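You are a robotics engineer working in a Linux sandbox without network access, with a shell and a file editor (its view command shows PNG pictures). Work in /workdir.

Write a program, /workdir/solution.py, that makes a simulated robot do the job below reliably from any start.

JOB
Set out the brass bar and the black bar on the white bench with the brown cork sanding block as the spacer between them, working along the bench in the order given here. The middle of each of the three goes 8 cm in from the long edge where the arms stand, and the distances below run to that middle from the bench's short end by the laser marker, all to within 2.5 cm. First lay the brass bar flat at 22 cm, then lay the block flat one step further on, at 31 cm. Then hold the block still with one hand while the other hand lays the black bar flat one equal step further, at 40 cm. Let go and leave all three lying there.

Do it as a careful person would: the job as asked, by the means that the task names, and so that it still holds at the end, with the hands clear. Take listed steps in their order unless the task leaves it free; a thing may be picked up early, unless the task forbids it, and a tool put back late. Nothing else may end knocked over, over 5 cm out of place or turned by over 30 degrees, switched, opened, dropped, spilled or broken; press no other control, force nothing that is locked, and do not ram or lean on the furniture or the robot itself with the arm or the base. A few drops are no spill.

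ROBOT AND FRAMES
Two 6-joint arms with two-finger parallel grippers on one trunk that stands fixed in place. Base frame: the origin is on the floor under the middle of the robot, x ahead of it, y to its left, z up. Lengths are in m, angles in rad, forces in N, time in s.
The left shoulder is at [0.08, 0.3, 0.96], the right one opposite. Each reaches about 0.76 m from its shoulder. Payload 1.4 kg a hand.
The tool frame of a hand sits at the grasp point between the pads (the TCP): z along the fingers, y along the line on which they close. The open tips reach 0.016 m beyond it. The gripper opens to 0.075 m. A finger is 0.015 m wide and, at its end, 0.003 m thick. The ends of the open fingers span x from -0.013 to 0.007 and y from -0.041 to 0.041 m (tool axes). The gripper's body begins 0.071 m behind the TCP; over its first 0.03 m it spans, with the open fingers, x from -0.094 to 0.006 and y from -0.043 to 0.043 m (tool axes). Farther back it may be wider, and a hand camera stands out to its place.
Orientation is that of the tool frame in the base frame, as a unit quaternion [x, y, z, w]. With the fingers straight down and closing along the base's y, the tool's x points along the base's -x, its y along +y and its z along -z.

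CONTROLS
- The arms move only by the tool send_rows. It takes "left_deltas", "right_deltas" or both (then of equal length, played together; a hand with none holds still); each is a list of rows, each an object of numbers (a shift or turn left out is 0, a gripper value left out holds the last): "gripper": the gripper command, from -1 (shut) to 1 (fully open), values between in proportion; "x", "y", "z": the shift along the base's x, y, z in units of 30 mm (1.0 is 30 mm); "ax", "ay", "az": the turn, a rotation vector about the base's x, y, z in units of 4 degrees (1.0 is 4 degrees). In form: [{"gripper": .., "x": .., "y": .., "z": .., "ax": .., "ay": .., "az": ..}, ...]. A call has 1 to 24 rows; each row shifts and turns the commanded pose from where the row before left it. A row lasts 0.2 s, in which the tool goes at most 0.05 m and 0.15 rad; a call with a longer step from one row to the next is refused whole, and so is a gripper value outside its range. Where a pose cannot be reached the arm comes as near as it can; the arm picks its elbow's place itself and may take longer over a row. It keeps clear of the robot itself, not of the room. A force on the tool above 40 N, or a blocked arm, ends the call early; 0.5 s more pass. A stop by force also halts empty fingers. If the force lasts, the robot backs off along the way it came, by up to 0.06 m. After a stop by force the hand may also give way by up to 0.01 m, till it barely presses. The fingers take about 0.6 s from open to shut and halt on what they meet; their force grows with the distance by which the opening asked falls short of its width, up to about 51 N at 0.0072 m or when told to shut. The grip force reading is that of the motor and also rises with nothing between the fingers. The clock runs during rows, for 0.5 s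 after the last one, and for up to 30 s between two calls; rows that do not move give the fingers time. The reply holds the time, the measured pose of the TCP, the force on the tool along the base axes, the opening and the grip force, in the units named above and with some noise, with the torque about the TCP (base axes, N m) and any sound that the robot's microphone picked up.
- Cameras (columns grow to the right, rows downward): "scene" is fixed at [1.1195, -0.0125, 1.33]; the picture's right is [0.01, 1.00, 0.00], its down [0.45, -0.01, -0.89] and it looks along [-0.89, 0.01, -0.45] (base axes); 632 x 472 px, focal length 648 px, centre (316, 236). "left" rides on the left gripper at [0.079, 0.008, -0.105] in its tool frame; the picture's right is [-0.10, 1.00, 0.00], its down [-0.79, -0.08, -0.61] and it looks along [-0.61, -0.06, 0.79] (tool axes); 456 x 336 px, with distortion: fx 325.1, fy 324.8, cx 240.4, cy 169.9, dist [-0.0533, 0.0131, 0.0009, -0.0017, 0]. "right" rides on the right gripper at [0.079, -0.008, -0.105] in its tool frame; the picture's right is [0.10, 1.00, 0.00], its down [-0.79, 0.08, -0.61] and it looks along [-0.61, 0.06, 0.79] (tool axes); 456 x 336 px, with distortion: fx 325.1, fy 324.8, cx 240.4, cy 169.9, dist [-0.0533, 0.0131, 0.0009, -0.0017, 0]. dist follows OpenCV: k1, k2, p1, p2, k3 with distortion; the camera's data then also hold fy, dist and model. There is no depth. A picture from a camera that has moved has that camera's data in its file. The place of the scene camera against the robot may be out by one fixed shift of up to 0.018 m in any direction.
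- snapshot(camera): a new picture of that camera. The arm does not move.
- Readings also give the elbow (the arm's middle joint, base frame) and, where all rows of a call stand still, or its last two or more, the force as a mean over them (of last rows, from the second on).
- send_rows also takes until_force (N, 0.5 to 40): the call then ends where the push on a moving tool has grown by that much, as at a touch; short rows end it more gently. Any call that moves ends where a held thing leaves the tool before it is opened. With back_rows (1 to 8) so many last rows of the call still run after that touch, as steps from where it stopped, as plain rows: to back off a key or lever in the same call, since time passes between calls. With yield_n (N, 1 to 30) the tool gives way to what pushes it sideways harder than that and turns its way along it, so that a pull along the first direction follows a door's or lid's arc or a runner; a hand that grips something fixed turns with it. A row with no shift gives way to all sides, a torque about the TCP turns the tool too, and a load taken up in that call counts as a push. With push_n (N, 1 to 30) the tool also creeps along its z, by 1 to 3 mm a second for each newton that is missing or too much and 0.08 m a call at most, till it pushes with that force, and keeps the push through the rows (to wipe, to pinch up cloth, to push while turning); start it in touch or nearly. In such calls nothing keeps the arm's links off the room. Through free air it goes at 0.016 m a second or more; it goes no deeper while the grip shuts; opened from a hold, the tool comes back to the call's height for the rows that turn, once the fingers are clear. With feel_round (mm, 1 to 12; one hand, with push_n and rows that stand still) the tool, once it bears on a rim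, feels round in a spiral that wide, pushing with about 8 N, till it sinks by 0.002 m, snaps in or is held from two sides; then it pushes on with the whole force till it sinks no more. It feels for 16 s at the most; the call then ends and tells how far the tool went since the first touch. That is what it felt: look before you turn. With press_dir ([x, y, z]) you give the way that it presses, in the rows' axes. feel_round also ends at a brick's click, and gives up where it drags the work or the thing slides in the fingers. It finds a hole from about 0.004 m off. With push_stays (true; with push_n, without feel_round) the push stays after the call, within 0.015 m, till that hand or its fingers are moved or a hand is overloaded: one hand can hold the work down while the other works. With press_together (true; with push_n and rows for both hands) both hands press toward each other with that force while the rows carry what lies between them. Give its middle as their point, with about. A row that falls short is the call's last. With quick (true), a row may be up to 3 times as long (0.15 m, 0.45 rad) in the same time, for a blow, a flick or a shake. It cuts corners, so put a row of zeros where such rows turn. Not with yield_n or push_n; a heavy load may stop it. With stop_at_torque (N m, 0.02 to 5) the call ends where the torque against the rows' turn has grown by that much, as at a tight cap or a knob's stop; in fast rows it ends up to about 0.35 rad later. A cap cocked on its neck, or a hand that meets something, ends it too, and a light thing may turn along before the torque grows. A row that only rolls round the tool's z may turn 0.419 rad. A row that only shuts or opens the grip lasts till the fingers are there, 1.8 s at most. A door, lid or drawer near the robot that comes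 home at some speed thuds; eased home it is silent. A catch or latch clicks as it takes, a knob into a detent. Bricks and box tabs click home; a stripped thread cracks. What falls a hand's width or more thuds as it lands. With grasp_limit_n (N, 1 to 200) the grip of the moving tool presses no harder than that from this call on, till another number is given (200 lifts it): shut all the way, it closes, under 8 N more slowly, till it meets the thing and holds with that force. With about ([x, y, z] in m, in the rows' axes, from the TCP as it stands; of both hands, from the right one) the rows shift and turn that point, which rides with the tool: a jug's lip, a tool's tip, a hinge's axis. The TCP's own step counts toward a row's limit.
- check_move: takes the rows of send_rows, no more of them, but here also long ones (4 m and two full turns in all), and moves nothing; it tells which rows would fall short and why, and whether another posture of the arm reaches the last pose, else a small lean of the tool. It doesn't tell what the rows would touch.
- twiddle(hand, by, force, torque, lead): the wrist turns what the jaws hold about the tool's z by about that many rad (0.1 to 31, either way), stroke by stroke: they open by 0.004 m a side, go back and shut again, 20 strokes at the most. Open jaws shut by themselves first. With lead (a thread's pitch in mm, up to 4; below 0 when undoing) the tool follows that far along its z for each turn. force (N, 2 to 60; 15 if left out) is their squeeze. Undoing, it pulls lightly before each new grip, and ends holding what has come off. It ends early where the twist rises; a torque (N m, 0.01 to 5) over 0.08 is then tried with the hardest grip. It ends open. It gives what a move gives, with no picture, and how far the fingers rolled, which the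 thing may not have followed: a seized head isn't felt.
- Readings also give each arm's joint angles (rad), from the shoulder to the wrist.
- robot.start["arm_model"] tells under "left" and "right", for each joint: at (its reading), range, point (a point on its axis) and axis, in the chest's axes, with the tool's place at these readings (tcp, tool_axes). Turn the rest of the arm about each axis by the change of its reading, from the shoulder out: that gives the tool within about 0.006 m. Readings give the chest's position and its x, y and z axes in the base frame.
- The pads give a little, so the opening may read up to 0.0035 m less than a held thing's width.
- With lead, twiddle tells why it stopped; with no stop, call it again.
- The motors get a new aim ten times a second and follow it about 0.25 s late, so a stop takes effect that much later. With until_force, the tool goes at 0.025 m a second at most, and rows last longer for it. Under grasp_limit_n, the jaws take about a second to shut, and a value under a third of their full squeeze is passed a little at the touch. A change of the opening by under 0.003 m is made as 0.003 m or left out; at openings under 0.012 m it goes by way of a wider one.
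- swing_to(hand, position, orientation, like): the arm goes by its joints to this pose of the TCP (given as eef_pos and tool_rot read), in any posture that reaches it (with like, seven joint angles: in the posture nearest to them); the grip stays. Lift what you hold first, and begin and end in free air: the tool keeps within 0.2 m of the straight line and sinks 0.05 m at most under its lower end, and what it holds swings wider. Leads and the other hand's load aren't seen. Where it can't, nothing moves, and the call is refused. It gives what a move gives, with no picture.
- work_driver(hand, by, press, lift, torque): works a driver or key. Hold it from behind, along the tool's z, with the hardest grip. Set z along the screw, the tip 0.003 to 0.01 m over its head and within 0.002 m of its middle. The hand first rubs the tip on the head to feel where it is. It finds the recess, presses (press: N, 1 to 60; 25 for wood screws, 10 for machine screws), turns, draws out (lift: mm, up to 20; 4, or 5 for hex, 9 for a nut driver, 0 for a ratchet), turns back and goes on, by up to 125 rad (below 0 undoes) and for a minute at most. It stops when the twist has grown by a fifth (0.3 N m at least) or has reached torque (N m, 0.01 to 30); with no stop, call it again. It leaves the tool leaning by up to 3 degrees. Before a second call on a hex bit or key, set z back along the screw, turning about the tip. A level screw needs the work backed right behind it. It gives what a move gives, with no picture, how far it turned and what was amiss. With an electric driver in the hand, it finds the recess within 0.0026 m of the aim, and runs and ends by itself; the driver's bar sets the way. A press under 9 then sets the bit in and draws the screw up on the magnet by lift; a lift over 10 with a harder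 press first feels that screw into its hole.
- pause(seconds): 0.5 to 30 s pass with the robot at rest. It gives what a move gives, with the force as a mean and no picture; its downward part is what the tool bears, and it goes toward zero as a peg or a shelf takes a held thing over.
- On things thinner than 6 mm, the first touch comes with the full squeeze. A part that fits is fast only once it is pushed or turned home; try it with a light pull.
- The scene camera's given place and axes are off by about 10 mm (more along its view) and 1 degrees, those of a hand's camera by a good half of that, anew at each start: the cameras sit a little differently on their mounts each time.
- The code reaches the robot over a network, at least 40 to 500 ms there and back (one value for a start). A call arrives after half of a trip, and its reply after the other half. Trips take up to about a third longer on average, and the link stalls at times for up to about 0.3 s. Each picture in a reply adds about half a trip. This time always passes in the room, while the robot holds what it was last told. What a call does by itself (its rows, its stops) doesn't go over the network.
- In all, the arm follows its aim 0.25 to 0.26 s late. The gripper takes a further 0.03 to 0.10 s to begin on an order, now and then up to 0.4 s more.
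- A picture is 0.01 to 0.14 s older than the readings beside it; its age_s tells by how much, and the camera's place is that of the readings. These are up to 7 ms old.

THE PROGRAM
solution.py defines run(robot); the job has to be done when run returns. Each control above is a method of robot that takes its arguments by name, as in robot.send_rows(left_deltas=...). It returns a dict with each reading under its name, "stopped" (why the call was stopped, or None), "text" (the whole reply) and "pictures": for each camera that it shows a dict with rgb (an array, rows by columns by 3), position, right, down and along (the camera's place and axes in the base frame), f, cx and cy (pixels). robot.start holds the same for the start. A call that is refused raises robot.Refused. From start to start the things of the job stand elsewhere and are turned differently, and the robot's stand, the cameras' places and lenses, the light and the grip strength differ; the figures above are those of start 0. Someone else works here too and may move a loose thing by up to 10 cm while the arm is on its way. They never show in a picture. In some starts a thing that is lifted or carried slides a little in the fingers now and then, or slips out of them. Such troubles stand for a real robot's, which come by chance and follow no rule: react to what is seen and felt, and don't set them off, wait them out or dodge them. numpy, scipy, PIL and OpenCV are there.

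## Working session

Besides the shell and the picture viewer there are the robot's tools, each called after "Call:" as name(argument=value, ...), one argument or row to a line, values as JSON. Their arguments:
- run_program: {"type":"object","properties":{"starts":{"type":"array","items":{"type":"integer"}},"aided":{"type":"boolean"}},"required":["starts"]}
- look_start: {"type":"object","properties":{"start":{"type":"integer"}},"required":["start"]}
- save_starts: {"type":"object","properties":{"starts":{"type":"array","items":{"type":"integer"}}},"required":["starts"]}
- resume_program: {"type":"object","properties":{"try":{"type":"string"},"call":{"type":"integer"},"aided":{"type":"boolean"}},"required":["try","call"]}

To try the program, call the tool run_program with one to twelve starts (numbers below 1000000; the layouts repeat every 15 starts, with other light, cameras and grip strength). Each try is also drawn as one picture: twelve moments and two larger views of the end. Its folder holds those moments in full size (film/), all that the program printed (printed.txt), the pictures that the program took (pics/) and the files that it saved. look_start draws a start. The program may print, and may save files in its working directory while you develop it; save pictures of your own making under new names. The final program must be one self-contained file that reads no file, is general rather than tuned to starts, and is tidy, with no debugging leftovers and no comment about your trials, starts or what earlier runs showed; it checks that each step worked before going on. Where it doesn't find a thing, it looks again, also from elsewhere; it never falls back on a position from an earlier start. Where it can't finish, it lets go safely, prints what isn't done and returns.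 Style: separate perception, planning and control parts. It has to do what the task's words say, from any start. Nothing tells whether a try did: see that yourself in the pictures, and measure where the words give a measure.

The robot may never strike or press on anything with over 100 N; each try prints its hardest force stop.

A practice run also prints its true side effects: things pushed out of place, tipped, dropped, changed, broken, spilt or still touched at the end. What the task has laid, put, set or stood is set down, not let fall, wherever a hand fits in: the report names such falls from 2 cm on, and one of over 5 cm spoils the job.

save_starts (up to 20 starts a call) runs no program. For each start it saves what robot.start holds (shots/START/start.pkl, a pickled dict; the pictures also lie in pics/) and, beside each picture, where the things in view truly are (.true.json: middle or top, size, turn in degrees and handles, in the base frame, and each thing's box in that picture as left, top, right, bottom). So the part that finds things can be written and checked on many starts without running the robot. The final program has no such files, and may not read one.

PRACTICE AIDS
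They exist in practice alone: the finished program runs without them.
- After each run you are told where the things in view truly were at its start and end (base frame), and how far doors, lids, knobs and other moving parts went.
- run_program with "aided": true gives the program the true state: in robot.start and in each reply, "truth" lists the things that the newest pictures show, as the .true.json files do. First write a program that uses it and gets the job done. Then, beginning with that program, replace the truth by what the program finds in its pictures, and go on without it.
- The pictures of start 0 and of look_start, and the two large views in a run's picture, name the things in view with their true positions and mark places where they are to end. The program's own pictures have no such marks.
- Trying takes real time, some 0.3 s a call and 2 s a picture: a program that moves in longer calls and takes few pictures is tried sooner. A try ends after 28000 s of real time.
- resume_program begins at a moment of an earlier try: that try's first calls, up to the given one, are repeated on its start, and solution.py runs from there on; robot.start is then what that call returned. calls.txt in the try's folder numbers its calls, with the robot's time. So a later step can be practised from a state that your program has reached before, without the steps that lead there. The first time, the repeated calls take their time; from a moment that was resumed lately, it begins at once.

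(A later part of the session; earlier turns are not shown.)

```bash
cd /workdir; cat src/00_head.py src/10_pictures.py
```

```text
"""Set out the brass bar, the cork block and the black bar in a row along the bench.

Parts: geometry, perception (pictures -> outlines -> one estimate of the bench, the
things and the arms' errors), planning (grasps, views, free places), control (the
arms) and the job itself.  All lengths are in m and all angles in rad.
"""
import itertools
from collections import namedtuple

import cv2
import numpy as np
from scipy.spatial.transform import Rotation

BRASS, BLOCK, BLACK = "brass bar", "cork block", "black bar"
SIZE = {BRASS: (0.070, 0.013, 0.006), BLOCK: (0.110, 0.062, 0.030), BLACK: (0.070, 0.013, 0.006)}
EDGE_RADIUS = {BRASS: 0.0005, BLOCK: 0.004, BLACK: 0.0005}
FROM_END = {BRASS: 0.22, BLOCK: 0.31, BLACK: 0.40}
FROM_EDGE = 0.08
TOLERANCE = 0.025
BENCH_HEIGHT = 0.875
HANDS = ("left", "right")
FULL_OPENING = 0.075
TIP_REACH = 0.016
ELBOW = 2
SAFE_BEND, LEAST_BEND = 0.9, 0.75
DEG = np.pi / 180
UP = np.array([0.0, 0.0, 1.0])


# ======================================================================== geometry

Pose = namedtuple("Pose", "p R")


def turn(vector):
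    return cv2.Rodrigues(np.asarray(vector, float))[0]


def turn_between(R_from, R_to):
    return Rotation.from_matrix(R_to @ R_from.T).as_rotvec()


def nearest_rotation(M):
    U, _, Vt = np.linalg.svd(M)
    return U @ Vt


def compose(a, b):
    return Pose(a.p + a.R @ b.p, a.R @ b.R)


def invert(a):
    return Pose(-a.R.T @ a.p, a.R.T)


def nudged(pose, delta):
    """The pose shifted by delta[:3] and turned in place by delta[3:], in its parent's axes."""
    return Pose(pose.p + delta[:3], turn(delta[3:]) @ pose.R)


def between(a, b, share):
    return nudged(a, share * np.r_[b.p - a.p, turn_between(a.R, b.R)])


def raised(pose, height):
    return Pose(pose.p + UP * height, pose.R)


def withdrawn(pose, height):
    """The tool's pose raised and drawn back along its heading, so that the arm needn't stretch for it."""
    return Pose(pose.p + height * (UP - 0.5 * np.cross(pose.R[:, 1], UP)), pose.R)


def placed(pose, points):
    return points @ pose.R.T + pose.p


def heading(yaw):
    return np.array([np.cos(yaw), np.sin(yaw), 0.0])


def half_turn(angle):
    """The angle wrapped to -90..90 degrees, as each thing looks the same turned end for end."""
    return (angle + np.pi / 2) % np.pi - np.pi / 2


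def tool_axes(yaw, lean):
    """Fingers closing level and across the heading, leaning from straight down toward it."""
    return turn(UP * yaw) @ turn([0.0, -lean, 0.0]) @ np.diag([-1.0, 1.0, -1.0])


def rounded_box(size, radius):
    """Points whose convex hull is a box with rounded edges, standing on the origin."""
    ways = np.array([w for w in itertools.product((0, 1), repeat=3) if any(w)], float)
    corner = np.array(size) / 2 - radius + radius * ways / np.linalg.norm(ways, axis=1)[:, None]
    signs = np.array(list(itertools.product((-1, 1), repeat=3)))
    return (signs[:, None] * corner).reshape(-1, 3) + UP * size[2] / 2


BODY = {name: rounded_box(SIZE[name], EDGE_RADIUS[name]) for name in SIZE}


def body_at(name, place, z):
    """The thing's hull points when it lies flat at place (x, y, yaw) on a top of height z."""
    return BODY[name] @ turn(UP * place[2]).T + [place[0], place[1], z]


def footprint_distance(name, place, points):
    """How far points (..., 2 or more) lie outside of the thing's footprint; below 0 inside."""
    local = np.abs((points[..., :2] - place[:2]) @ turn(UP * place[2])[:2, :2]) - np.array(SIZE[name][:2]) / 2
    return np.linalg.norm(local.clip(min=0), axis=-1) + local.max(axis=-1).clip(max=0)


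class Kinematics:
    """One arm's chain of joints, from the model that the robot gives."""

    MARGINS = (0.05, 0.05, 0.3, 0.03, 0.1, 0.05)

    def __init__(self, model, chest):
        self.used = [i for i, axis in enumerate(model["axis"]) if any(axis)]
        self.rest = np.array(model["at"])[self.used]
        self.limits = np.array(model["range"])[self.used] + np.outer(self.MARGINS, [1, -1])
        self.points = np.array(model["point"])[self.used] + chest
        axes = np.array(model["axis"], float)[self.used]
        self.axes = axes / np.linalg.norm(axes, axis=1)[:, None]
        self.tool = Pose(np.array(model["tcp"]) + chest, nearest_rotation(np.array(model["tool_axes"]).T))

    def forward(self, angles):
        """The tool's pose, a point on each joint's axis, and those axes."""
        link, points, axes = Pose(np.zeros(3), np.eye(3)), [], []
        for point, axis, change in zip(self.points, self.axes, angles - self.rest):
            points.append(link.p + link.R @ point)
            axes.append(link.R @ axis)
            R = turn(axis * change)
            link = compose(link, Pose(point - R @ point, R))
        return compose(link, self.tool), np.array(points), np.array(axes)

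    def nearest(self, pose):
        """The joint angles, clear of their limits, that come nearest to the pose, and how near."""
        angles = np.clip(self.rest, *self.limits.T)
        for _ in range(25):
            tool, points, axes = self.forward(angles)
            error = np.r_[pose.p - tool.p, 0.2 * turn_between(tool.R, pose.R)]
            if np.linalg.norm(error) < 5e-4:
                break
            J = np.vstack([np.cross(axes, tool.p - points).T, 0.2 * axes.T])
            step = J.T @ np.linalg.solve(J @ J.T + 2e-5 * np.eye(6), error)
            angles = np.clip(angles + step / max(1.0, np.abs(step).max() / 0.4), *self.limits.T)
        return angles, np.linalg.norm(error)

    def inverse(self, pose):
        """Joint angles that reach the pose, or None."""
        angles, error = self.nearest(pose)
        return angles if error < 1e-3 else None


# ======================================================================== perception: one picture

def sample(image, uv):
    """The image's values at the pixel positions uv (..., 2); NaN outside of it."""
    flat = uv.reshape(1, -1, 2) if uv.ndim == 2 else uv
    values = cv2.remap(image, flat.astype(np.float32), None, cv2.INTER_LINEAR,
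                       borderMode=cv2.BORDER_CONSTANT, borderValue=float("nan"))
    return values.reshape(uv.shape[:-1])


def disc(radius):
    return cv2.getStructuringElement(cv2.MORPH_ELLIPSE, (2 * radius + 1, 2 * radius + 1))


def blobs(mask, least_area):
    count, labels, stats, _ = cv2.connectedComponentsWithStats(mask.astype(np.uint8))
    return [labels == i for i in range(1, count) if stats[i, cv2.CC_STAT_AREA] >= least_area]


class Picture:
    """A picture, balanced to the white of the bench, and what can be read from it alone.

    Points found in it are given as 'ideal' pixels: free of distortion, from the lens's centre.
    """

    def __init__(self, camera, data):
        self.camera = camera
        self.f = float(data["f"])
        self.K = np.array([[self.f, 0, data["cx"] - 0.5], [0, data.get("fy", self.f), data["cy"] - 0.5], [0, 0, 1]])
        self.dist = np.array(data.get("dist", np.zeros(5)), float)
        axes = np.column_stack([data["right"], data["down"], data["along"]])
        self.given = Pose(np.array(data["position"], float), nearest_rotation(axes))
        colour = cv2.GaussianBlur(self._balanced(np.asarray(data["rgb"], np.float32)), (0, 0), 0.7)
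        self.red, self.green, self.blue = cv2.split(colour)
        self.light = colour.mean(axis=2)
        self.warmth = (self.red - self.blue) / (self.red + 0.05)
        paler_in_glare = np.interp(self.light, (0.72, 0.88), (0.17, 0.08))
        self.warm = (self.warmth > paler_in_glare) & (self.red > 0.92 * self.green)
        self.fingers = self._finger_mask() if camera in HANDS else np.zeros(self.light.shape, bool)
        blocked = cv2.dilate((self.warm | self.fingers).astype(np.uint8), disc(1)) > 0
        self.bare = ((self.light > 0.42) & ~blocked).astype(np.float32)

    @staticmethod
    def _balanced(rgb):
        """The picture over the bench's white; a burnt-out channel counts as the pixel's brightest."""
        top = rgb.max(axis=2)
        level = np.percentile(rgb.mean(axis=2), 85)
        grey = (top < 250) & (rgb.min(axis=2) > 0.78 * top) & (top > 0.8 * level)
        tint = np.median(rgb[grey], axis=0) if grey.sum() > 200 else np.ones(3, np.float32)
        balanced = rgb / (tint / tint.mean() * level)
        return np.where(rgb > 245, balanced.max(axis=2, keepdims=True), balanced).astype(np.float32)

    def _finger_mask(self):
        dark = (self.light < 0.45) & (np.abs(self.warmth) < 0.17)
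        dark = cv2.morphologyEx(dark.astype(np.uint8), cv2.MORPH_OPEN, disc(1))
        mask = np.zeros(dark.shape, bool)
        for blob in blobs(dark, 3000):
            if blob[-40:].any():
                mask |= blob
        return mask

    def ideal(self, uv):
        uv = np.asarray(uv, float).reshape(-1, 1, 2)
        return cv2.undistortPoints(uv, self.K, self.dist).reshape(-1, 2) * self.f

    def project(self, pose, points):
        """Ideal pixels of points in the base frame, seen from a camera at pose."""
        local = (points - pose.p) @ pose.R
        return self.f * local[..., :2] / np.maximum(local[..., 2:], 1e-3)

    def pixels(self, pose, points):
        """Real pixels of points in the base frame; far outside for those out of view."""
        xy = np.clip(self.project(pose, points) / self.f, -2.0, 2.0)
        x, y = xy[..., 0], xy[..., 1]
        k1, k2, p1, p2, k3 = self.dist
        r2 = x * x + y * y
        radial = 1 + r2 * (k1 + r2 * (k2 + r2 * k3))
        u = x * radial + 2 * p1 * x * y + p2 * (r2 + 2 * x * x)
        v = y * radial + p1 * (r2 + 2 * y * y) + 2 * p2 * x * y
        return np.stack([u * self.K[0, 0] + self.K[0, 2], v * self.K[1, 1] + self.K[1, 2]], axis=-1)

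    def on_plane(self, pose, ideal, z):
        """Where the rays of ideal pixels meet the level plane at height z."""
        rays = np.column_stack([ideal / self.f, np.ones(len(ideal))]) @ pose.R.T
        return pose.p + rays * ((z - pose.p[2]) / np.minimum(rays[:, 2], -0.02))[:, None]

    def patches(self):
        """(name, mask, contrast image) for each patch that has the colour of one of the things."""
        found = []
        warm = cv2.morphologyEx(self.warm.astype(np.uint8), cv2.MORPH_CLOSE, disc(1))
        weight = self.warm & (self.red < 0.98 * self.red.max())
        rise = cv2.GaussianBlur((self.red - self.green) * weight, (0, 0), 1.2)
        span = cv2.GaussianBlur((self.red - self.blue) * weight, (0, 0), 1.2)
        orange = rise / np.maximum(span, 1e-4)
        for blob in blobs(warm, 40):
            hue = np.median(orange[blob])
            if hue < 0.42:
                found.append((BRASS, blob, self.warmth))
            if 0.36 < hue < 0.65:
                yellow = blobs(blob & (orange < hue - 0.08) & (span > 0.05), 40)
                found += [(BRASS, part, self.warmth) for part in yellow]
                cork = blob & ~np.any(yellow, axis=0) if yellow else blob
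                cork = cv2.morphologyEx(cork.astype(np.uint8), cv2.MORPH_OPEN, disc(2))
                found += [(BLOCK, part, self.warmth) for part in blobs(cork, 300)]
        around = cv2.morphologyEx(self.light, cv2.MORPH_CLOSE, np.ones((71, 71), np.uint8))
        grey = np.abs(self.warmth) < 0.22
        for ratio in (0.6, 0.4):
            dark = grey & (self.light < np.maximum(ratio * around, 0.33))
            found += [(BLACK, blob, -self.light) for blob in blobs(dark, 40)
                      if blob.sum() < 12000 and np.percentile(self.light[blob], 15) < 0.4
                      and np.median(around[blob]) > 0.55 and not self.fingers[blob].any()]
        return found

    def outline(self, mask, contrast):
        """Ideal pixels on the patch's rim where bare bench lies beside it, and their share of the rim."""
        rim = max(cv2.findContours(mask.astype(np.uint8), cv2.RETR_EXTERNAL, cv2.CHAIN_APPROX_NONE)[0], key=len)
        rim = rim[:, 0].astype(float)
        along = np.roll(rim, -3, axis=0) - np.roll(rim, 3, axis=0)
        out = np.column_stack([-along[:, 1], along[:, 0]]) / (np.linalg.norm(along, axis=1)[:, None] + 1e-9)
        keep = slice(None, None, max(1, len(rim) // 70))
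        rim, out = rim[keep], out[keep]
        steps = np.arange(-3.0, 3.01, 0.5)
        profile = sample(contrast, rim[:, None] + out[:, None] * steps[:, None])
        drop = np.nan_to_num(profile[:, :-1] - profile[:, 1:])
        weight = np.maximum(drop - 0.5 * drop.max(axis=1, keepdims=True), 0) + 1e-9
        rim = rim + out * (weight @ (steps[:-1] + 0.25) / weight.sum(axis=1))[:, None]
        free = (sample(self.bare, rim + 3.5 * out) > 0.9) & (sample(self.bare, rim + 5.0 * out) > 0.9)
        return self.ideal(rim[free]) if free.any() else np.empty((0, 2)), free.mean()

    def surroundings(self, mask):
        """How light it is just outside of the patch."""
        mask = mask.astype(np.uint8)
        return np.median(self.light[cv2.dilate(mask, disc(5)) > cv2.dilate(mask, disc(2))])

    def rim_distances(self, pose, body, outline):
        """How many pixels each point of the outline lies outside of the body's silhouette."""
        points = self.project(pose, body)
        hull = points[cv2.convexHull(points.astype(np.float32), clockwise=False, returnPoints=False)[:, 0]]
        sides = np.roll(hull, -1, axis=0) - hull
        out = np.column_stack([sides[:, 1], -sides[:, 0]]) / (np.linalg.norm(sides, axis=1)[:, None] + 1e-12)
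        return (outline @ out.T - (hull * out).sum(axis=1)).max(axis=1)

    def areas(self, pose, body):
        """The area of the body's silhouette in pixels: in all, and within the picture."""
        height, width = self.light.shape
        frame = self.ideal([(0, 0), (width, 0), (width, height), (0, height)]).astype(np.float32)
        hull = cv2.convexHull(self.project(pose, body).astype(np.float32))
        return max(cv2.contourArea(hull), 1.0), max(cv2.intersectConvexConvex(hull, frame)[0], 1.0)

    def fingertips(self, guesses):
        """Ideal pixels of the two fingers' ends near the guessed pixels, or None if one is unclear."""
        tips = []
        for u, v in np.round(guesses).astype(int):
            window = np.zeros(self.fingers.shape, bool)
            window[max(v - 65, 0):v + 65, max(u - 65, 0):u + 65] = True
            rows, cols = np.nonzero(self.fingers & window)
            if len(rows) < 30 or rows.min() <= v - 65:
                return None
            end = rows <= rows.min() + 2
            if np.ptp(cols[end]) > 14:
                return None
            tips.append((cols[end].mean(), rows.min() - 0.5))
        return self.ideal(tips)

    def bench_edge(self, pose, start, along, outward, length, search):
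        """Ideal pixels on the innermost straight drop in brightness near a guessed edge of the top.

        The guess runs from start over length along the top; search is how far off it may be.
        """
        a = np.arange(0.0, length, 0.006)
        b = np.arange(-search, search, 0.001)
        grid = self.pixels(pose, start + a[:, None, None] * along + b[None, :, None] * outward)
        way = np.gradient(grid, axis=1)
        side = np.gradient(grid, axis=0)
        across = np.stack([side[..., 1], -side[..., 0]], axis=-1)
        across *= np.sign((across * way).sum(axis=-1, keepdims=True))
        across /= np.linalg.norm(across, axis=-1, keepdims=True) + 1e-9
        log_light = np.log(self.light + 0.02)
        drop = np.nan_to_num(sample(log_light, grid - 1.5 * across) - sample(log_light, grid + 1.5 * across))
        things = cv2.dilate((self.warm | self.fingers).astype(np.uint8), disc(5)).astype(np.float32)
        usable = (sample(self.light, grid - 4 * across) > 0.62) & (sample(things, grid) < 0.01)
        peak = drop >= cv2.dilate(drop, np.ones((1, 7), np.uint8))
        i, j = np.nonzero(usable & peak & (drop > 0.045))
        if len(i) < 10:
            return None
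        middle = a[i].mean()
        slopes = np.tan(np.arange(-14, 14.1, 0.5) * DEG)
        offsets = b[j] - slopes[:, None] * (a[i] - middle)
        votes = np.array([np.histogram(row, np.r_[b, search])[0] for row in offsets], np.float32)
        votes = cv2.boxFilter(votes, -1, (4, 1), normalize=False)
        slope = np.unravel_index(votes.argmax(), votes.shape)[0]
        if votes.max() < 10:
            return None
        near = slice(max(slope - 3, 0), slope + 4)
        first = np.argmax(votes[near].max(axis=0) >= max(10, 0.5 * votes.max()))
        patch = votes[near, first:first + 5]
        row, col = np.unravel_index(patch.argmax(), patch.shape)
        on_line = np.abs(offsets[near][row] - b[first + col]) < 0.0028
        return self.ideal(grid[i[on_line], j[on_line]])


def gauss_newton(residuals, start, steps, rounds=12):
    """Least squares with outliers weighted down; returns the solution and its residuals."""
    x = np.array(start, float)
    for _ in range(rounds):
        r = residuals(x)
        J = np.column_stack([(residuals(x + h) - r) / h.sum() for h in np.diag(steps)])
        w = 1 / (1 + (r / max(1.5, 2 * np.median(np.abs(r)))) ** 2)
        move = np.linalg.solve((J.T * w) @ J + np.diag(1e-6 / np.square(steps)), -(J.T * w) @ r)
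        x += move
        if np.all(np.abs(move) < steps):
            break
    return x, residuals(x)


Sighting = namedtuple("Sighting", "outline place whole expected misfit")


def fit_patch(picture, pose, z, name, mask, contrast, believed, could_lie):
    """Fit the thing's shape to a patch; a Sighting, or None if the patch isn't that thing.

    A sighting is whole if enough of the rim is seen to fix the thing's place by itself.  Away from
    where the thing is believed to lie, a patch has to stand out well, as shadows and gaps don't.
    """
    outline, share = picture.outline(mask, contrast)
    if len(outline) < 12 or share < 0.3:
        return None
    ground = picture.on_plane(pose, outline, z + SIZE[name][2] / 2)[:, :2]
    middle = ground.mean(axis=0)
    long_way = np.linalg.svd(ground - middle, full_matrices=False)[2][0]
    if not could_lie(name, middle) or not 0.3 < np.ptp(ground @ long_way) / SIZE[name][0] < 4.0:
        return None
    slack = 0.08 * (pose.p[2] - z)

    def residuals(x):
        return np.r_[picture.rim_distances(pose, body_at(name, x, z + x[3]), outline), 2 * x[3] / slack]

    yaw = np.arctan2(long_way[1], long_way[0])
    guesses = [] if believed is None else [believed]
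    guesses += [[*middle, yaw + extra] for extra in ((0, 60 * DEG, -60 * DEG) if name == BLOCK else (0,))]
    fits = [gauss_newton(residuals, [*guess, 0], np.array([1e-4, 1e-4, 2e-3, 1e-4])) for guess in guesses]
    x, r = min(fits, key=lambda fit: round(np.abs(fit[1]).mean(), 1))
    area, in_view = picture.areas(pose, body_at(name, x, z + x[3]))
    filled = mask.sum() / in_view
    misfit = np.percentile(np.abs(r[:-1]), 75) / (0.9 + 0.022 * np.sqrt(in_view))
    if misfit > 1 or abs(x[3]) > 3.5 * slack or not (0.3 if share < 0.97 else 0.75) < filled < 1.7:
        return None
    ray = np.r_[x[:2], z + x[3]] - pose.p
    xy = (pose.p + ray * (z - pose.p[2]) / ray[2])[:2]
    whole = mask.sum() > 0.8 * area and share > (0.6 if name == BLOCK else 0.85)
    expected = believed is not None and np.linalg.norm(xy - believed[:2]) < 0.04
    misfit += abs(x[3]) / slack / 8
    stands_out = share > 0.55 and misfit < 0.65 and (name == BLOCK or picture.surroundings(mask) > 0.6)
    return Sighting(outline, np.r_[xy, half_turn(x[2])], whole, expected, misfit) if expected or stands_out else None


def sight_things(picture, pose, z, believed, could_lie):
    """The most credible sighting of each thing in believed (name -> place or None)."""
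    found = {name: [] for name in believed}
    for name, mask, contrast in picture.patches():
        sighting = name in found and fit_patch(picture, pose, z, name, mask, contrast, believed[name], could_lie)
        if sighting:
            found[name].append(sighting)
    return {name: max(sightings, key=lambda sighting: (sighting.whole, sighting.expected, -sighting.misfit))
            for name, sightings in found.items() if sightings}
```

```bash
cd /workdir; cat src/20_world.py
```

```text
# ======================================================================== perception: the estimate

LONG_EDGE, SHORT_END = "long edge", "short end"
SHADED_RIM = {LONG_EDGE: 0.0, SHORT_END: 0.004}  # how far inside each rounded edge the top starts to darken
CONFLICT = 22.0
POSE_PARTS = ("joints", "tool", "mount", "play")


def pose_spread(shift, angle):
    return np.array([shift] * 3 + [angle] * 3)


def read_pose(reading, hand):
    return Pose(np.array(reading[hand + "_eef_pos"], float),
                Rotation.from_quat(reading[hand + "_tool_rot"]).as_matrix())


class World:
    """One Gaussian estimate of the bench, the things, and the errors of the arms and cameras.

    The bench is its corner at the laser marker's end (the robot's left), its yaw and its height.
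    An arm errs by fixed offsets of its joints, its tool and its camera's mount, and by some play
    that is new in each picture.  Each picture refines all of these together.
    """

    def __init__(self, start):
        chest = np.array(start["chest position"], float)
        self.arms = {hand: Kinematics(start["arm_model"][hand], chest) for hand in HANDS}
        self.mounts = {hand: compose(invert(read_pose(start, hand)), Picture(hand, start["pictures"][hand]).given)
                       for hand in HANDS}
        self.spread = {"bench": np.array([0.2, 0.2, 3 * DEG, 0.01]), "scene": pose_spread(0.015, 1.0 * DEG)}
        self.spread.update({name: np.array([0.06, 0.06, 30 * DEG]) for name in SIZE})
        for hand in HANDS:
            self.spread.update({(hand, "joints"): np.full(6, 2.5 * DEG),
                                (hand, "tool"): pose_spread(0.003, 0.7 * DEG),
                                (hand, "mount"): pose_spread(0.008, 0.6 * DEG),
                                (hand, "play"): pose_spread(0.0015, 0.45 * DEG)})
        ends = np.cumsum([len(spread) for spread in self.spread.values()])
        self.at = {part: np.arange(end - len(self.spread[part]), end) for part, end in zip(self.spread, ends)}
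        self.x = np.zeros(ends[-1])
        self.P = np.diag(np.concatenate(list(self.spread.values())) ** 2)
        self.x[self.at["bench"]] = [*(read_pose(start, "left").p[:2] + 0.04), 0.0, BENCH_HEIGHT]
        for hand in HANDS:
            self._tie_joint_offsets(hand)
        self.known = set()
        self.held = set()
        self.hints = {}
        self.edges_seen = {LONG_EDGE: 0, SHORT_END: 0}
        self.tips_seen = {hand: [] for hand in HANDS}
        self.tips_known = set()
        self.pictures_taken = dict.fromkeys(HANDS + ("scene",), 0)
        self.cells = np.stack(np.meshgrid(np.arange(0.2, 0.9, 0.01), np.arange(-0.6, 0.6, 0.01)), -1).reshape(-1, 2)
        self.cell_is_bare = np.zeros(len(self.cells), bool)
        for hand in HANDS:
            self._absorb_fingertips(Picture(hand, start["pictures"][hand]), start[hand + "_gripper_width"])
        self.absorb(Picture("scene", start["pictures"]["scene"]), start)

    def _tie_joint_offsets(self, hand):
        """The joints' offsets turn the tool by degrees but shift it by millimetres only."""
        arm = self.arms[hand]
        working = Pose(arm.points[0] * [0, 0.7, 0] + [0.42, 0, 0.92], tool_axes(0, 15 * DEG))
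        shift = self._levers(hand, arm.inverse(working))[:3] / 0.005
        block = np.ix_(self.at[hand, "joints"], self.at[hand, "joints"])
        self.P[block] = np.linalg.inv(np.linalg.inv(self.P[block]) + shift.T @ shift)

    # ---- the bench and the things

    @property
    def z(self):
        return self.x[self.at["bench"][3]]

    def on_bench(self, from_edge, from_end):
        """The place (x, y, yaw) at these distances from the long edge and the short end."""
        x, y, yaw, _ = self.x[self.at["bench"]]
        return np.r_[([x, y, 0] + from_edge * heading(yaw) + from_end * heading(yaw - np.pi / 2))[:2], yaw]

    def distances(self, xy):
        """How far a point lies from the long edge and from the short end."""
        x, y, yaw, _ = self.x[self.at["bench"]]
        offset = np.asarray(xy)[..., :2] - [x, y]
        return offset @ heading(yaw)[:2], offset @ heading(yaw - np.pi / 2)[:2]

    def goal(self, name):
        return self.on_bench(FROM_EDGE, FROM_END[name])

    def place(self, name):
        x, y, yaw = self.x[self.at[name]]
        return np.array([x, y, half_turn(yaw)])

    def lying(self, but=None):
        return {name: self.place(name) for name in SIZE if name in self.known - self.held and name != but}

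    def miss(self, name):
        return np.linalg.norm(self.place(name)[:2] - self.goal(name)[:2])

    def is_bare(self, name, place, margin):
        """Whether the bench was seen bare (or under the job's things) all over this footprint."""
        under = footprint_distance(name, place, self.cells) < margin
        return bool(self.cell_is_bare[under].all())

    def forget(self, part, value=0.0, spread=None):
        self.x, self.P = self._loosened(self.x, self.P, part, value, spread)

    def forget_bench(self):
        self.forget("bench", self.x[self.at["bench"]])
        self.edges_seen = dict.fromkeys(self.edges_seen, 0)

    def let_go(self, name, place):
        self.held.discard(name)
        self.forget(name, place, np.array([0.015, 0.015, 8 * DEG]))

    def _loosened(self, x, P, part, value, spread=None):
        x, P, at = x.copy(), P.copy(), self.at[part]
        x[at] = value
        P[at, :] = P[:, at] = 0.0
        P[at, at] = (self.spread[part] if spread is None else spread) ** 2
        return x, P

    # ---- the arms

    def _levers(self, hand, angles):
        tool, points, axes = self.arms[hand].forward(angles)
        return np.vstack([np.cross(axes, tool.p - points).T, axes.T])

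    def _true_tool(self, x, hand, read, levers):
        tool = x[self.at[hand, "tool"]]
        shifted = nudged(read, levers @ x[self.at[hand, "joints"]] + x[self.at[hand, "play"]])
        return compose(shifted, Pose(tool[:3], turn(tool[3:])))

    def _mount(self, x, hand):
        return nudged(self.mounts[hand], x[self.at[hand, "mount"]])

    def camera_on_tool(self, hand):
        return self._mount(self.x, hand).p

    def angles(self, reading, hand):
        return np.array(reading[hand + "_joint angles"], float)[self.arms[hand].used]

    def tool(self, reading, hand):
        """Where the tool truly is at this reading."""
        return self._true_tool(self.x, hand, read_pose(reading, hand), self._levers(hand, self.angles(reading, hand)))

    def reading_for(self, hand, pose):
        """What the readings have to show for the tool to be truly at pose."""
        levers = self._levers(hand, self.arms[hand].nearest(pose)[0])
        read = pose
        for _ in range(2):
            true = self._true_tool(self.x, hand, read, levers)
            read = nudged(read, np.r_[pose.p - true.p, turn_between(true.R, pose.R)])
        return read

    def bend(self, hand, pose):
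        """How far the elbow is bent with the tool at pose; 0 where that is out of reach."""
        angles = self.arms[hand].inverse(self.reading_for(hand, pose))
        return 0.0 if angles is None else angles[ELBOW]

    def reaches(self, hand, pose):
        """Whether the pose is reached with a well bent elbow: a stretched arm strays from its readings."""
        return self.bend(hand, pose) >= SAFE_BEND

    # ---- taking in a picture

    def absorb(self, picture, reading):
        """Refine the estimate by a picture; returns the things it confirms (name -> seen whole).

        The places of sightings that were too doubtful for that are left in hints.
        """
        camera = picture.camera
        if camera in HANDS:
            self.forget((camera, "play"))
            self._absorb_fingertips(picture, reading[camera + "_gripper_width"])
            read = compose(picture.given, invert(self.mounts[camera]))
            levers = self._levers(camera, self.angles(reading, camera))
            parts = [(camera, part) for part in POSE_PARTS]

            def view(x):
                return compose(self._true_tool(x, camera, read, levers), self._mount(x, camera))
        else:
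            parts = ["scene"]

            def view(x):
                return nudged(picture.given, x[self.at["scene"]])

        believed = {name: self.place(name) if name in self.known else None for name in SIZE if name not in self.held}
        sightings = sight_things(picture, view(self.x), self.z, believed, self._could_lie)
        for name, sighting in sightings.items():
            if name not in self.known and sighting.whole:
                self.forget(name, sighting.place)
                self.known.add(name)
        terms = {name: self._outline_term(picture, name, sighting.outline) for name, sighting in sightings.items()
                 if sighting.whole or sighting.expected}
        for edge in self.edges_seen:
            points = self._find_edge(picture, view(self.x), edge)
            if points is not None:
                terms[edge] = self._edge_term(picture, edge, points)
        used = self._fuse(view, terms, parts + ["bench"] + list(sightings), sightings)
        for edge in used & set(self.edges_seen):
            self.edges_seen[edge] += 1
        self.hints = {name: sighting.place for name, sighting in sightings.items() if name not in used}
        self.pictures_taken[camera] += 1
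        self._map_bare(picture, view(self.x))
        return {name: sightings[name].whole for name in used & set(sightings)}

    def _could_lie(self, name, xy):
        from_edge, from_end = self.distances(xy)
        slack = 0.0 if all(self.edges_seen.values()) else 0.1
        return -slack < from_edge < 0.41 + slack and -slack < from_end < 0.8 + slack

    def _absorb_fingertips(self, picture, opening):
        """Fix the camera's mount once two pictures agree on where the open fingers end."""
        hand = picture.camera
        if hand in self.tips_known or opening < FULL_OPENING - 0.002:
            return
        ends = np.array([[0.005, side * (opening / 2 + 0.00165), TIP_REACH] for side in (-1, 1)])
        tips = picture.fingertips(picture.pixels(self.mounts[hand], ends))
        if tips is None:
            return
        agreeing = [seen for seen in self.tips_seen[hand] if np.abs(seen - tips).max() < 2.5]
        self.tips_seen[hand].append(tips)
        if agreeing:
            tips = (tips + agreeing[-1]) / 2
            term = (lambda x, mount: (picture.project(mount, ends) - tips).ravel(), 1.2)
            _, self.x, self.P = self._solve(self.x, self.P, lambda x: self._mount(x, hand), [term], [(hand, "mount")])
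            self.tips_known.add(hand)

    def _outline_term(self, picture, name, outline):
        def pixels(x, pose):
            return picture.rim_distances(pose, body_at(name, x[self.at[name]], x[self.at["bench"][3]]), outline)
        return pixels, np.sqrt(10 / len(outline)) / (0.8 + 0.004 * np.ptp(outline, axis=0).max())

    def _edge_line(self, x, edge):
        """Where the edge's visible line starts at the corner, the way along it, and the way out from the top."""
        cx, cy, yaw, z = x[self.at["bench"]]
        inward, onward = heading(yaw), heading(yaw - np.pi / 2)
        along, outward = (onward, -inward) if edge == LONG_EDGE else (inward, -onward)
        return np.array([cx, cy, z]) - SHADED_RIM[edge] * outward, along, outward

    def _find_edge(self, picture, pose, edge):
        corner, along, outward = self._edge_line(self.x, edge)
        settled = self.edges_seen[edge] >= 2
        if not settled and picture.camera != "left":
            return None
        if picture.camera in HANDS and abs((corner - pose.p) @ outward) > 0.3:
            return None
        search = 0.14 if not settled else 0.03 if self.pictures_taken[picture.camera] >= 2 else 0.06
        return picture.bench_edge(pose, corner + 0.06 * along, along, outward, 0.7 if edge == LONG_EDGE else 0.3, search)

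    def _edge_term(self, picture, edge, points):
        def pixels(x, pose):
            corner, along, _ = self._edge_line(x, edge)
            normal = pose.R.T @ np.cross(corner - pose.p, along)
            return (points @ normal[:2] + picture.f * normal[2]) / np.linalg.norm(normal[:2])
        return pixels, np.sqrt(4 / len(points)) / 1.5

    def _fuse(self, view, terms, parts, sightings):
        """Update by the terms.  One that conflicts is a thing that has moved, or else is left out."""
        prior = self.x, self.P
        best = self._solve(*prior, view, terms.values(), parts)
        doubtful = set(terms)
        while best[0] > CONFLICT and doubtful:
            options = []
            for label in doubtful:
                if label in sightings and sightings[label].whole:
                    start, kept = self._loosened(*prior, label, sightings[label].place), terms
                else:
                    start, kept = prior, {other: term for other, term in terms.items() if other != label}
                options.append((self._solve(*start, view, kept.values(), parts), label, start, kept))
            result, label, start, kept = min(options, key=lambda option: option[0][0])
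            if result[0] > best[0] - CONFLICT:
                break
            best, prior, terms = result, start, kept
            doubtful.remove(label)
        _, self.x, self.P = best
        return set(terms)

    def _solve(self, x0, P, view, terms, parts):
        """Iterated Kalman update; each term is (pixel errors by state and view, their weight)."""
        terms = list(terms)
        if not terms:
            return 0.0, x0, P
        free = np.concatenate([self.at[part] for part in parts])
        steps = np.concatenate([self.spread[part] for part in parts]).clip(max=0.03) * 0.01
        information = np.linalg.inv(P)

        def errors(x):
            pose = view(x)
            return [pixels(x, pose) for pixels, _ in terms]

        x = x0.copy()
        for _ in range(8):
            each = errors(x)
            weight = np.concatenate([w / np.sqrt(1 + (e / max(2.0, 3 * np.median(np.abs(e)))) ** 2)
                                     for e, (_, w) in zip(each, terms)])
            r = np.concatenate(each)
            H = np.zeros((len(r), len(x)))
            for i, step in zip(free, steps):
                probe = x.copy()
                probe[i] += step
                H[:, i] = (np.concatenate(errors(probe)) - r) / step * weight
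            posterior = information + H.T @ H
            move = np.linalg.solve(posterior, -H.T @ (r * weight) - information @ (x - x0))
            x += move
            if move @ posterior @ move < 0.1:
                break
        cost = np.sum((np.concatenate(errors(x)) * weight) ** 2) + (x - x0) @ information @ (x - x0)
        P = np.linalg.inv(posterior)
        return cost, x, (P + P.T) / 2

    def _map_bare(self, picture, pose):
        if self.pictures_taken[picture.camera] < 2:
            return
        pixels = picture.pixels(pose, np.column_stack([self.cells, np.full(len(self.cells), self.z)]))
        self.cell_is_bare |= (sample(picture.light, pixels) > 0.65) & (np.abs(sample(picture.warmth, pixels)) < 0.12)
        for name, place in self.lying().items():
            self.cell_is_bare |= footprint_distance(name, place, self.cells) < 0.012
```

```bash
cd /workdir; cat src/30_planning.py src/40_control.py
```

```text
# ======================================================================== planning

Grasp = namedtuple("Grasp", "hand lean along height opening skew")
Grasp.__doc__ = """How a hand takes a thing: its lean, the TCP's offset along the thing and its height
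over the thing's foot, the opening on the way in, and the hand's heading against the thing's."""

OWN_HAND = {BRASS: "left", BLOCK: "left", BLACK: "right"}
SIDE = {"left": 1.0, "right": -1.0}
CARRY_HEIGHT = 0.022
HIGH_CARRY = 0.043
TRAVEL_HEIGHT = 0.08
RELEASE_OPENING = {BRASS: 0.030, BLOCK: FULL_OPENING, BLACK: 0.028}

# The choices for each thing's grasp, the best ones first; angles in degrees.  The black bar is taken
# by its near end with a leaning hand, which leaves room for the other hand on the block.
Ways = namedtuple("Ways", "best_lean leans offsets tip_heights openings skews")
BAR_WAYS = (0.0,), (0.040, 0.028, 0.022), (0, 180, -15, 15, -30, 30)
GRASP_WAYS = {
    BRASS: Ways(30, range(10, 51, 5), (-0.005, -0.016, -0.025, 0.012), *BAR_WAYS),
    BLOCK: Ways(30, range(10, 56, 5), (0.0, -0.015, -0.03, -0.042, 0.015), (0.007, 0.013), (FULL_OPENING,), (0, 180)),
    BLACK: Ways(45, range(40, 51, 5), (-0.022, -0.012, 0.0), *BAR_WAYS),
}


def hand_points(opening, camera):
    """Points on the hand's outside, in its tool frame."""
    points = []
    for back in (0.0, 0.012, 0.022, 0.032, 0.045, 0.06, 0.075, 0.087):
        thick = min(0.003 + 0.42 * max(back - 0.012, 0.0), 0.033)
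        points += itertools.product((0.007, -0.002 - 0.6 * back),
                                    (opening / 2, opening / 2 + thick, -opening / 2, -opening / 2 - thick),
                                    (TIP_REACH - back,))
    points += itertools.product(np.linspace(-0.094, 0.006, 6), np.linspace(-0.045, 0.045, 5), (-0.071, -0.086, -0.101))
    points += [(-0.044 + 0.034 * np.cos(a), 0.034 * np.sin(a), z)
               for a in np.arange(8) * np.pi / 4 for z in np.arange(-0.12, -0.25, -0.02)]
    points += [camera + corner for corner in itertools.product((-0.013, 0.013), repeat=3)]
    points += list(np.linspace(camera, (0.0, 0.0, -0.12), 5))
    return np.array(points, float)


def tip_depth(lean):
    """How far the fingertips reach below the TCP."""
    return TIP_REACH * np.cos(lean) + 0.006 * np.sin(lean)


def lengthways(grasp, place):
    """The direction along the thing that leads away from the hand."""
    return heading(place[2] + grasp.skew - half_turn(grasp.skew))


class Planner:
    """Chooses views, grasps, paths and free places from the world's estimate; moves nothing."""

    def __init__(self, world):
        self.world = world
        self.variations = itertools.cycle((0.0, -1.0, 1.0))
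        self.variation = next(self.variations)

    def vary(self):
        """Take the next views and grasps from a little elsewhere, so that a failure isn't repeated."""
        self.variation = next(self.variations)

    # ---- poses

    def grasp_pose(self, grasp, place):
        p = [place[0], place[1], self.world.z + grasp.height] + grasp.along * lengthways(grasp, place)
        return Pose(p, tool_axes(place[2] + grasp.skew, grasp.lean))

    def hover_pose(self, name, grasp, place):
        """Above the grasp, with the fingertips just clear of the thing's top."""
        tips = grasp.height - tip_depth(grasp.lean)
        return raised(self.grasp_pose(grasp, place), SIZE[name][2] - tips + (0.010 if name == BLOCK else 0.018))

    def view_pose(self, hand, name, place, lean):
        """A pose within reach from which the hand's camera sees the whole thing past the fingertips."""
        aim = np.array([place[0], place[1], self.world.z + SIZE[name][2] / 2])
        aim -= (0.025 if name == BLOCK else 0.0) * heading(place[2])
        bearing = np.arctan2(*(aim - self.world.arms[hand].points[0])[1::-1])
        for yaw in (place[2], (place[2] + bearing) / 2, bearing):
            for tilt in np.arange(np.clip(lean, 20 * DEG, 42 * DEG) - 8 * DEG * abs(self.variation), 58 * DEG, 5 * DEG):
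                R = tool_axes(yaw + 12 * DEG * self.variation, tilt)
                high_enough = (self.world.z + TRAVEL_HEIGHT - aim[2]) / np.cos(tilt)
                pose = Pose(aim - max(high_enough, 0.115 if name == BLOCK else 0.09) * R[:, 2], R)
                if self.world.reaches(hand, pose):
                    return pose
        return None

    def overview_pose(self, hand, from_edge, from_end, yaw=0.0, height=0.12):
        """A pose over this point of the bench, as upright as the arm can manage there."""
        x, y, bench_yaw = self.world.on_bench(from_edge, from_end)
        for lean in np.arange(0, 46, 5) * DEG:
            pose = Pose(np.array([x, y, self.world.z + height]), tool_axes(bench_yaw + yaw, lean))
            if self.world.reaches(hand, pose):
                return pose
        return None

    def rest_pose(self, hand):
        shoulder = self.world.arms[hand].points[1]
        return Pose(np.array([shoulder[0] + 0.22, shoulder[1], self.world.z + 0.125]), tool_axes(0.0, 5 * DEG))

    @staticmethod
    def swayed(pose, hand, angle):
        """The pose tipped about the fingertips toward the hand's own side, and raised to allow for that."""
        tips = pose.p + pose.R @ [0.003, 0.0, TIP_REACH]
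        ahead = np.cross(pose.R[:, 1], UP)
        R = turn(-SIDE[hand] * angle * ahead)
        return Pose(tips + R @ (pose.p - tips) + UP * 0.01 * np.sin(angle), R @ pose.R)

    # ---- clearances

    def hand_at(self, hand, pose, opening):
        return placed(pose, hand_points(opening, self.world.camera_on_tool(hand)))

    def clearance(self, points, things):
        """The least distance from points to the things (name -> place)."""
        gaps = [1.0]
        for name, place in things.items():
            beside, above = footprint_distance(name, place, points), points[..., 2] - self.world.z - SIZE[name][2]
            gaps.append((np.hypot(beside.clip(min=0), above.clip(min=0)) + np.maximum(beside, above).clip(max=0)).min())
        return min(gaps)

    def in_the_way(self, name, place):
        """The things that lie where this one is to be laid, or too near for the fingers."""
        length, width, _ = SIZE[name]
        spread = np.linspace(-1, 1, 9)
        area = np.array([(u * (length / 2 + 0.012), v * (width / 2 + 0.024), 0.0) for u in spread for v in spread])
        area = area @ turn(UP * place[2]).T + [place[0], place[1], 0.0]
        return [other for other, at in self.world.lying(but=name).items()
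                if footprint_distance(other, at, area).min() < 0]

    def neighbours(self, name):
        """The things that lie so close to this one that they may keep the fingers from it."""
        foot = body_at(name, self.world.place(name), self.world.z)
        rim = np.vstack([foot + share * (np.roll(foot, 8, axis=0) - foot) for share in np.linspace(0, 1, 6)])
        return [other for other, at in self.world.lying(but=name).items()
                if footprint_distance(other, at, rim).min() < 0.04]

    # ---- grasps

    def _grasp_options(self, name, hands):
        """(cost, grasp) for all ways to take the thing, the most natural ones cheapest."""
        ways = GRASP_WAYS[name]
        for hand, lean, along, tips, opening, skew in itertools.product(hands, *ways[1:]):
            cost = (20 * hands.index(hand) + abs(lean - ways.best_lean - 10 * self.variation) / 8
                    + 70 * abs(along - ways.offsets[0]) + 2 * ways.tip_heights.index(tips)
                    + ways.openings.index(opening) + (2 if skew == 180 else abs(skew) / 3))
            yield cost, Grasp(hand, lean * DEG, along, tip_depth(lean * DEG) + tips, opening, skew * DEG)

    def laying_pose(self, grasp, target):
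        """Where the tool goes to lay what it holds, squared up in its fingers, at the target."""
        return self.grasp_pose(grasp._replace(skew=0.0), target)

    def grasp(self, name, target, hands, place=None):
        """The best grasp that can take the thing from its place to the target, or None."""
        place = self.world.place(name) if place is None else place
        others = self.world.lying(but=name)
        best = None
        for cost, grasp in sorted(self._grasp_options(name, hands)):
            if best and cost >= best[0]:
                break
            if abs((place[2] + grasp.skew + np.pi) % (2 * np.pi) - np.pi) > 110 * DEG:
                continue
            pick, lay = self.grasp_pose(grasp, place), self.laying_pose(grasp, target)
            at_pick = self.hand_at(grasp.hand, pick, grasp.opening)
            at_lay = self.hand_at(grasp.hand, lay, RELEASE_OPENING[name])
            camera = placed(pick, self.world.camera_on_tool(grasp.hand))
            room = min(self.clearance(np.vstack([at_pick, at_lay]), others), camera[2] - self.world.z - 0.013)
            cost += 600 * max(0.012 - room, 0.0)
            if room < 0.002 or best and cost >= best[0]:
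                continue
            bend = np.inf
            for pose in (self.hover_pose(name, grasp, place), raised(lay, CARRY_HEIGHT), pick, lay):
                if bend >= LEAST_BEND:
                    bend = min(bend, self.world.bend(grasp.hand, pose))
            cost += 50 * max(SAFE_BEND + 0.05 - bend, 0.0)
            if bend >= LEAST_BEND and not (best and cost >= best[0]):
                best = cost, grasp

    def holding_grasp(self):
        """The left hand's grip on the laid block: upright at its far end, to leave room beside it."""
        place = self.world.place(BLOCK)
        for along, lean in itertools.product((0.04, 0.025), np.arange(10, 41, 3) * DEG):
            grasp = Grasp("left", lean, along, tip_depth(lean) + 0.008, FULL_OPENING, 0.0)
            if self.world.reaches("left", self.hover_pose(BLOCK, grasp, place)):
                return grasp
        return None

    # ---- carrying

    def carry_path(self, name, grasp, pick, lay):
        """Poses that take the held thing low over the bench, round the other things where possible."""
        others = self.world.lying(but=name)
        rest = Pose(np.array([0.0, 0.0, self.world.z + grasp.height]), tool_axes(0.0, grasp.lean))
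        grid = np.array(list(itertools.product(np.linspace(-0.5, 0.5, 7), (-0.5, 0, 0.5), (0,)))) * SIZE[name]
        load = placed(invert(rest), grid + [-grasp.along, 0.0, self.world.z])
        hand = np.vstack([hand_points(SIZE[name][1], self.world.camera_on_tool(grasp.hand)), load])
        low, high = np.minimum(pick.p, lay.p), np.maximum(pick.p, lay.p)
        vias = [None] + list(itertools.product(np.linspace(low[0] - 0.03, high[0], 6),
                                               np.linspace(low[1] - 0.03, high[1] + 0.03, 6)))
        options = []
        for height, via in itertools.product((CARRY_HEIGHT, HIGH_CARRY), vias):
            path = [raised(pick, height), raised(lay, height)]
            if via:
                path.insert(1, Pose(np.array([*via, path[0].p[2]]), between(pick, lay, 0.5).R))
            poses = [between(a, b, share) for a, b in zip(path, path[1:]) for share in np.linspace(0.1, 0.9, 9)]
            room = self.clearance(np.array([placed(pose, hand) for pose in poses]), others)
            shadow = self.clearance(np.array([placed(pose, load) for pose in poses]) - UP * height, others)
            length = sum(np.linalg.norm(b.p - a.p) for a, b in zip(path, path[1:]))
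            cost = length + 0.02 * bool(via) + 10 * height + 50 * max(0.012 - room, 0) + 8 * max(0.015 - shadow, 0)
            options.append((cost, path))
        options.sort(key=lambda option: option[0])
        for _, path in options:
            if all(self.world.bend(grasp.hand, pose) >= LEAST_BEND for pose in path):
                return path
        return [withdrawn(pick, HIGH_CARRY), withdrawn(lay, HIGH_CARRY)]

    def parking_places(self, name):
        """Free places for the thing, clear of the row that is to be laid, nearest first."""
        here, others = self.world.place(name), self.world.lying(but=name)
        goals = {thing: self.world.goal(thing) for thing in SIZE}
        places = []
        for from_edge, from_end in itertools.product(np.arange(0.08, 0.25, 0.015), np.arange(0.07, 0.62, 0.02)):
            place = self.world.on_bench(from_edge, from_end)
            foot = body_at(name, place, self.world.z)
            room = min(self.clearance(foot, goals), self.clearance(foot, others))
            if room > 0.035 and self.world.is_bare(name, place, 0.02):
                places.append(place)
        return sorted(places, key=lambda place: np.linalg.norm(place[:2] - here[:2]))


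# ======================================================================== control

SHIFT_UNIT, TURN_UNIT, MOST_ROWS = 0.030, 4 * DEG, 24
PRESS_STEP = 0.005
FIRM_GRIP = 5.0


class Setback(Exception):
    """A step didn't work out and has to be taken again."""


class Hands:
    """Moves the arms to true poses, by way of the world's estimate of their errors.

    The joints are soft: a hand sent a little beyond what it touches presses on it lightly.  A touch
    is told by the tool no longer following its aim, as friction swamps the reading of the force.
    """

    def __init__(self, robot, world):
        self.robot, self.world = robot, world
        self.reading = robot.start
        self.pressed_to = {}

    def pose(self, hand):
        return self.world.tool(self.reading, hand)

    def opening(self, hand):
        return self.reading[hand + "_gripper_width"]

    def look(self, camera):
        picture = Picture(camera, self.robot.snapshot(camera=camera)["pictures"][camera])
        return self.world.absorb(picture, self.reading)

    def _wait(self, seconds):
        self.reading = self.robot.pause(seconds=seconds)

    def _send(self, hand, rows):
        for first in range(0, len(rows), MOST_ROWS):
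            self.reading = self.robot.send_rows(**{hand + "_deltas": rows[first:first + MOST_ROWS]})
            if self.reading["stopped"]:
                self.pressed_to.pop(hand, None)
                raise Setback(f"the {hand} hand was stopped ({self.reading['stopped']})")

    @staticmethod
    def _rows(delta, step, eased=True):
        """Rows that add up to the shift and turn in delta, none of them longer than step."""
        span = max(np.linalg.norm(delta[:3]) / step, np.linalg.norm(delta[3:]) / min(4 * step, 0.14))
        count = int(span * (np.pi / 2 if eased else 1.0)) + 1
        shares = np.linspace(0.0, 1.0, count + 1)
        shares = np.diff((1 - np.cos(np.pi * shares)) / 2 if eased else shares)
        units = delta / pose_spread(SHIFT_UNIT, TURN_UNIT)
        return [dict(zip(("x", "y", "z", "ax", "ay", "az"), (units * share).tolist())) for share in shares]

    @staticmethod
    def _grip_value(opening):
        return float(np.clip(2 * opening / FULL_OPENING - 1, -1.0, 1.0))

    def _aim(self, hand):
        """What the readings would show if nothing held the hand up."""
        return self.pressed_to.get(hand) or read_pose(self.reading, hand)

    def _way_to(self, hand, pose):
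        now, aim = self._aim(hand), self.world.reading_for(hand, pose)
        return np.r_[aim.p - now.p, turn_between(now.R, aim.R)]

    def move(self, hand, pose, step=0.04, opening=None):
        rows = self._rows(self._way_to(hand, pose), step)
        if opening is not None:
            rows[0]["gripper"] = self._grip_value(opening)
        self.pressed_to.pop(hand, None)
        self._send(hand, rows)
        if self.world.angles(self.reading, hand)[ELBOW] < (SAFE_BEND + LEAST_BEND) / 2:
            self._wait(2.5)  # a stretched arm is slow to come to rest

    def move_level(self, hand, pose, step):
        """Move to the pose, and make good the height that a reversal of the friction has cost."""
        self.move(hand, pose, step)
        if abs(self.pose(hand).p[2] - pose.p[2]) > 0.005:
            self.move(hand, pose, step)

    def settle(self, hand, pose, across, otherwise):
        """Take up what the joints' friction has left of a move, most exactly across the fingers."""
        for _ in range(4):
            way = self._way_to(hand, pose)
            if (abs(way[:3] @ pose.R[:, 1]) < across and np.linalg.norm(way[:3]) < otherwise
                    and np.linalg.norm(way[3:]) < 1.5 * DEG):
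                return
            self.move(hand, pose, step=0.02)
        if np.linalg.norm(self._way_to(hand, pose)[:3]) > 0.012:
            raise Setback(f"the {hand} hand didn't get where it was sent")

    def travel(self, hand, pose, opening=None):
        """Take the empty hand to the pose, rising clear of the things first."""
        for _ in range(3):
            now = self.pose(hand)
            lacking = self.world.z + TRAVEL_HEIGHT - now.p[2]
            if lacking < 0.012:
                break
            self.move(hand, withdrawn(now, lacking + 0.005), step=0.025)
        self.move(hand, pose, opening=opening)
        if np.linalg.norm(self._way_to(hand, pose)[:3]) > 0.015:
            self.move(hand, pose)

    def _push(self, hand, way):
        self.pressed_to[hand] = nudged(self._aim(hand), way)
        self._send(hand, self._rows(way, 0.006, eased=False))

    def _press(self, hand):
        """Set the aim a little lower; returns whether the tool has followed it."""
        before = self.pose(hand).p[2]
        self._push(hand, np.r_[-UP * PRESS_STEP, 0.0, 0.0, 0.0])
        return before - self.pose(hand).p[2] > PRESS_STEP / 3

    def lower(self, hand, pose, beyond=0.0):
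        """Go down to the pose, and that far beyond, until something bears the hand; returns the height left."""
        self._push(hand, self._way_to(hand, raised(pose, -beyond / 3)))
        for _ in range(5):
            if self.pose(hand).p[2] < pose.p[2] - beyond + 0.003 or not self._press(hand):
                break
        return self.pose(hand).p[2] - pose.p[2]

    def ease(self, hand):
        """Take back the downward press, so that the fingers can move without bearing on the bench."""
        excess = read_pose(self.reading, hand).p[2] - self._aim(hand).p[2]
        if excess > 0.002:
            self._push(hand, np.r_[UP * excess, 0.0, 0.0, 0.0])

    def open(self, hand, opening):
        self._send(hand, [{"gripper": self._grip_value(opening)}, {}])

    def shut(self, hand):
        self._send(hand, [{"gripper": -1.0}, {}])

    def held_width(self, hand):
        """The width of what the fingers press on, 0 if nothing; a slack grip is given time to take again."""
        if self.reading[hand + "_finger_force"] < FIRM_GRIP:
            self._wait(0.8)
        return self.opening(hand) if self.reading[hand + "_finger_force"] >= FIRM_GRIP else 0.0

    def grips(self, hand, name):
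        return -0.0055 < self.held_width(hand) - SIZE[name][1] < 0.004
```

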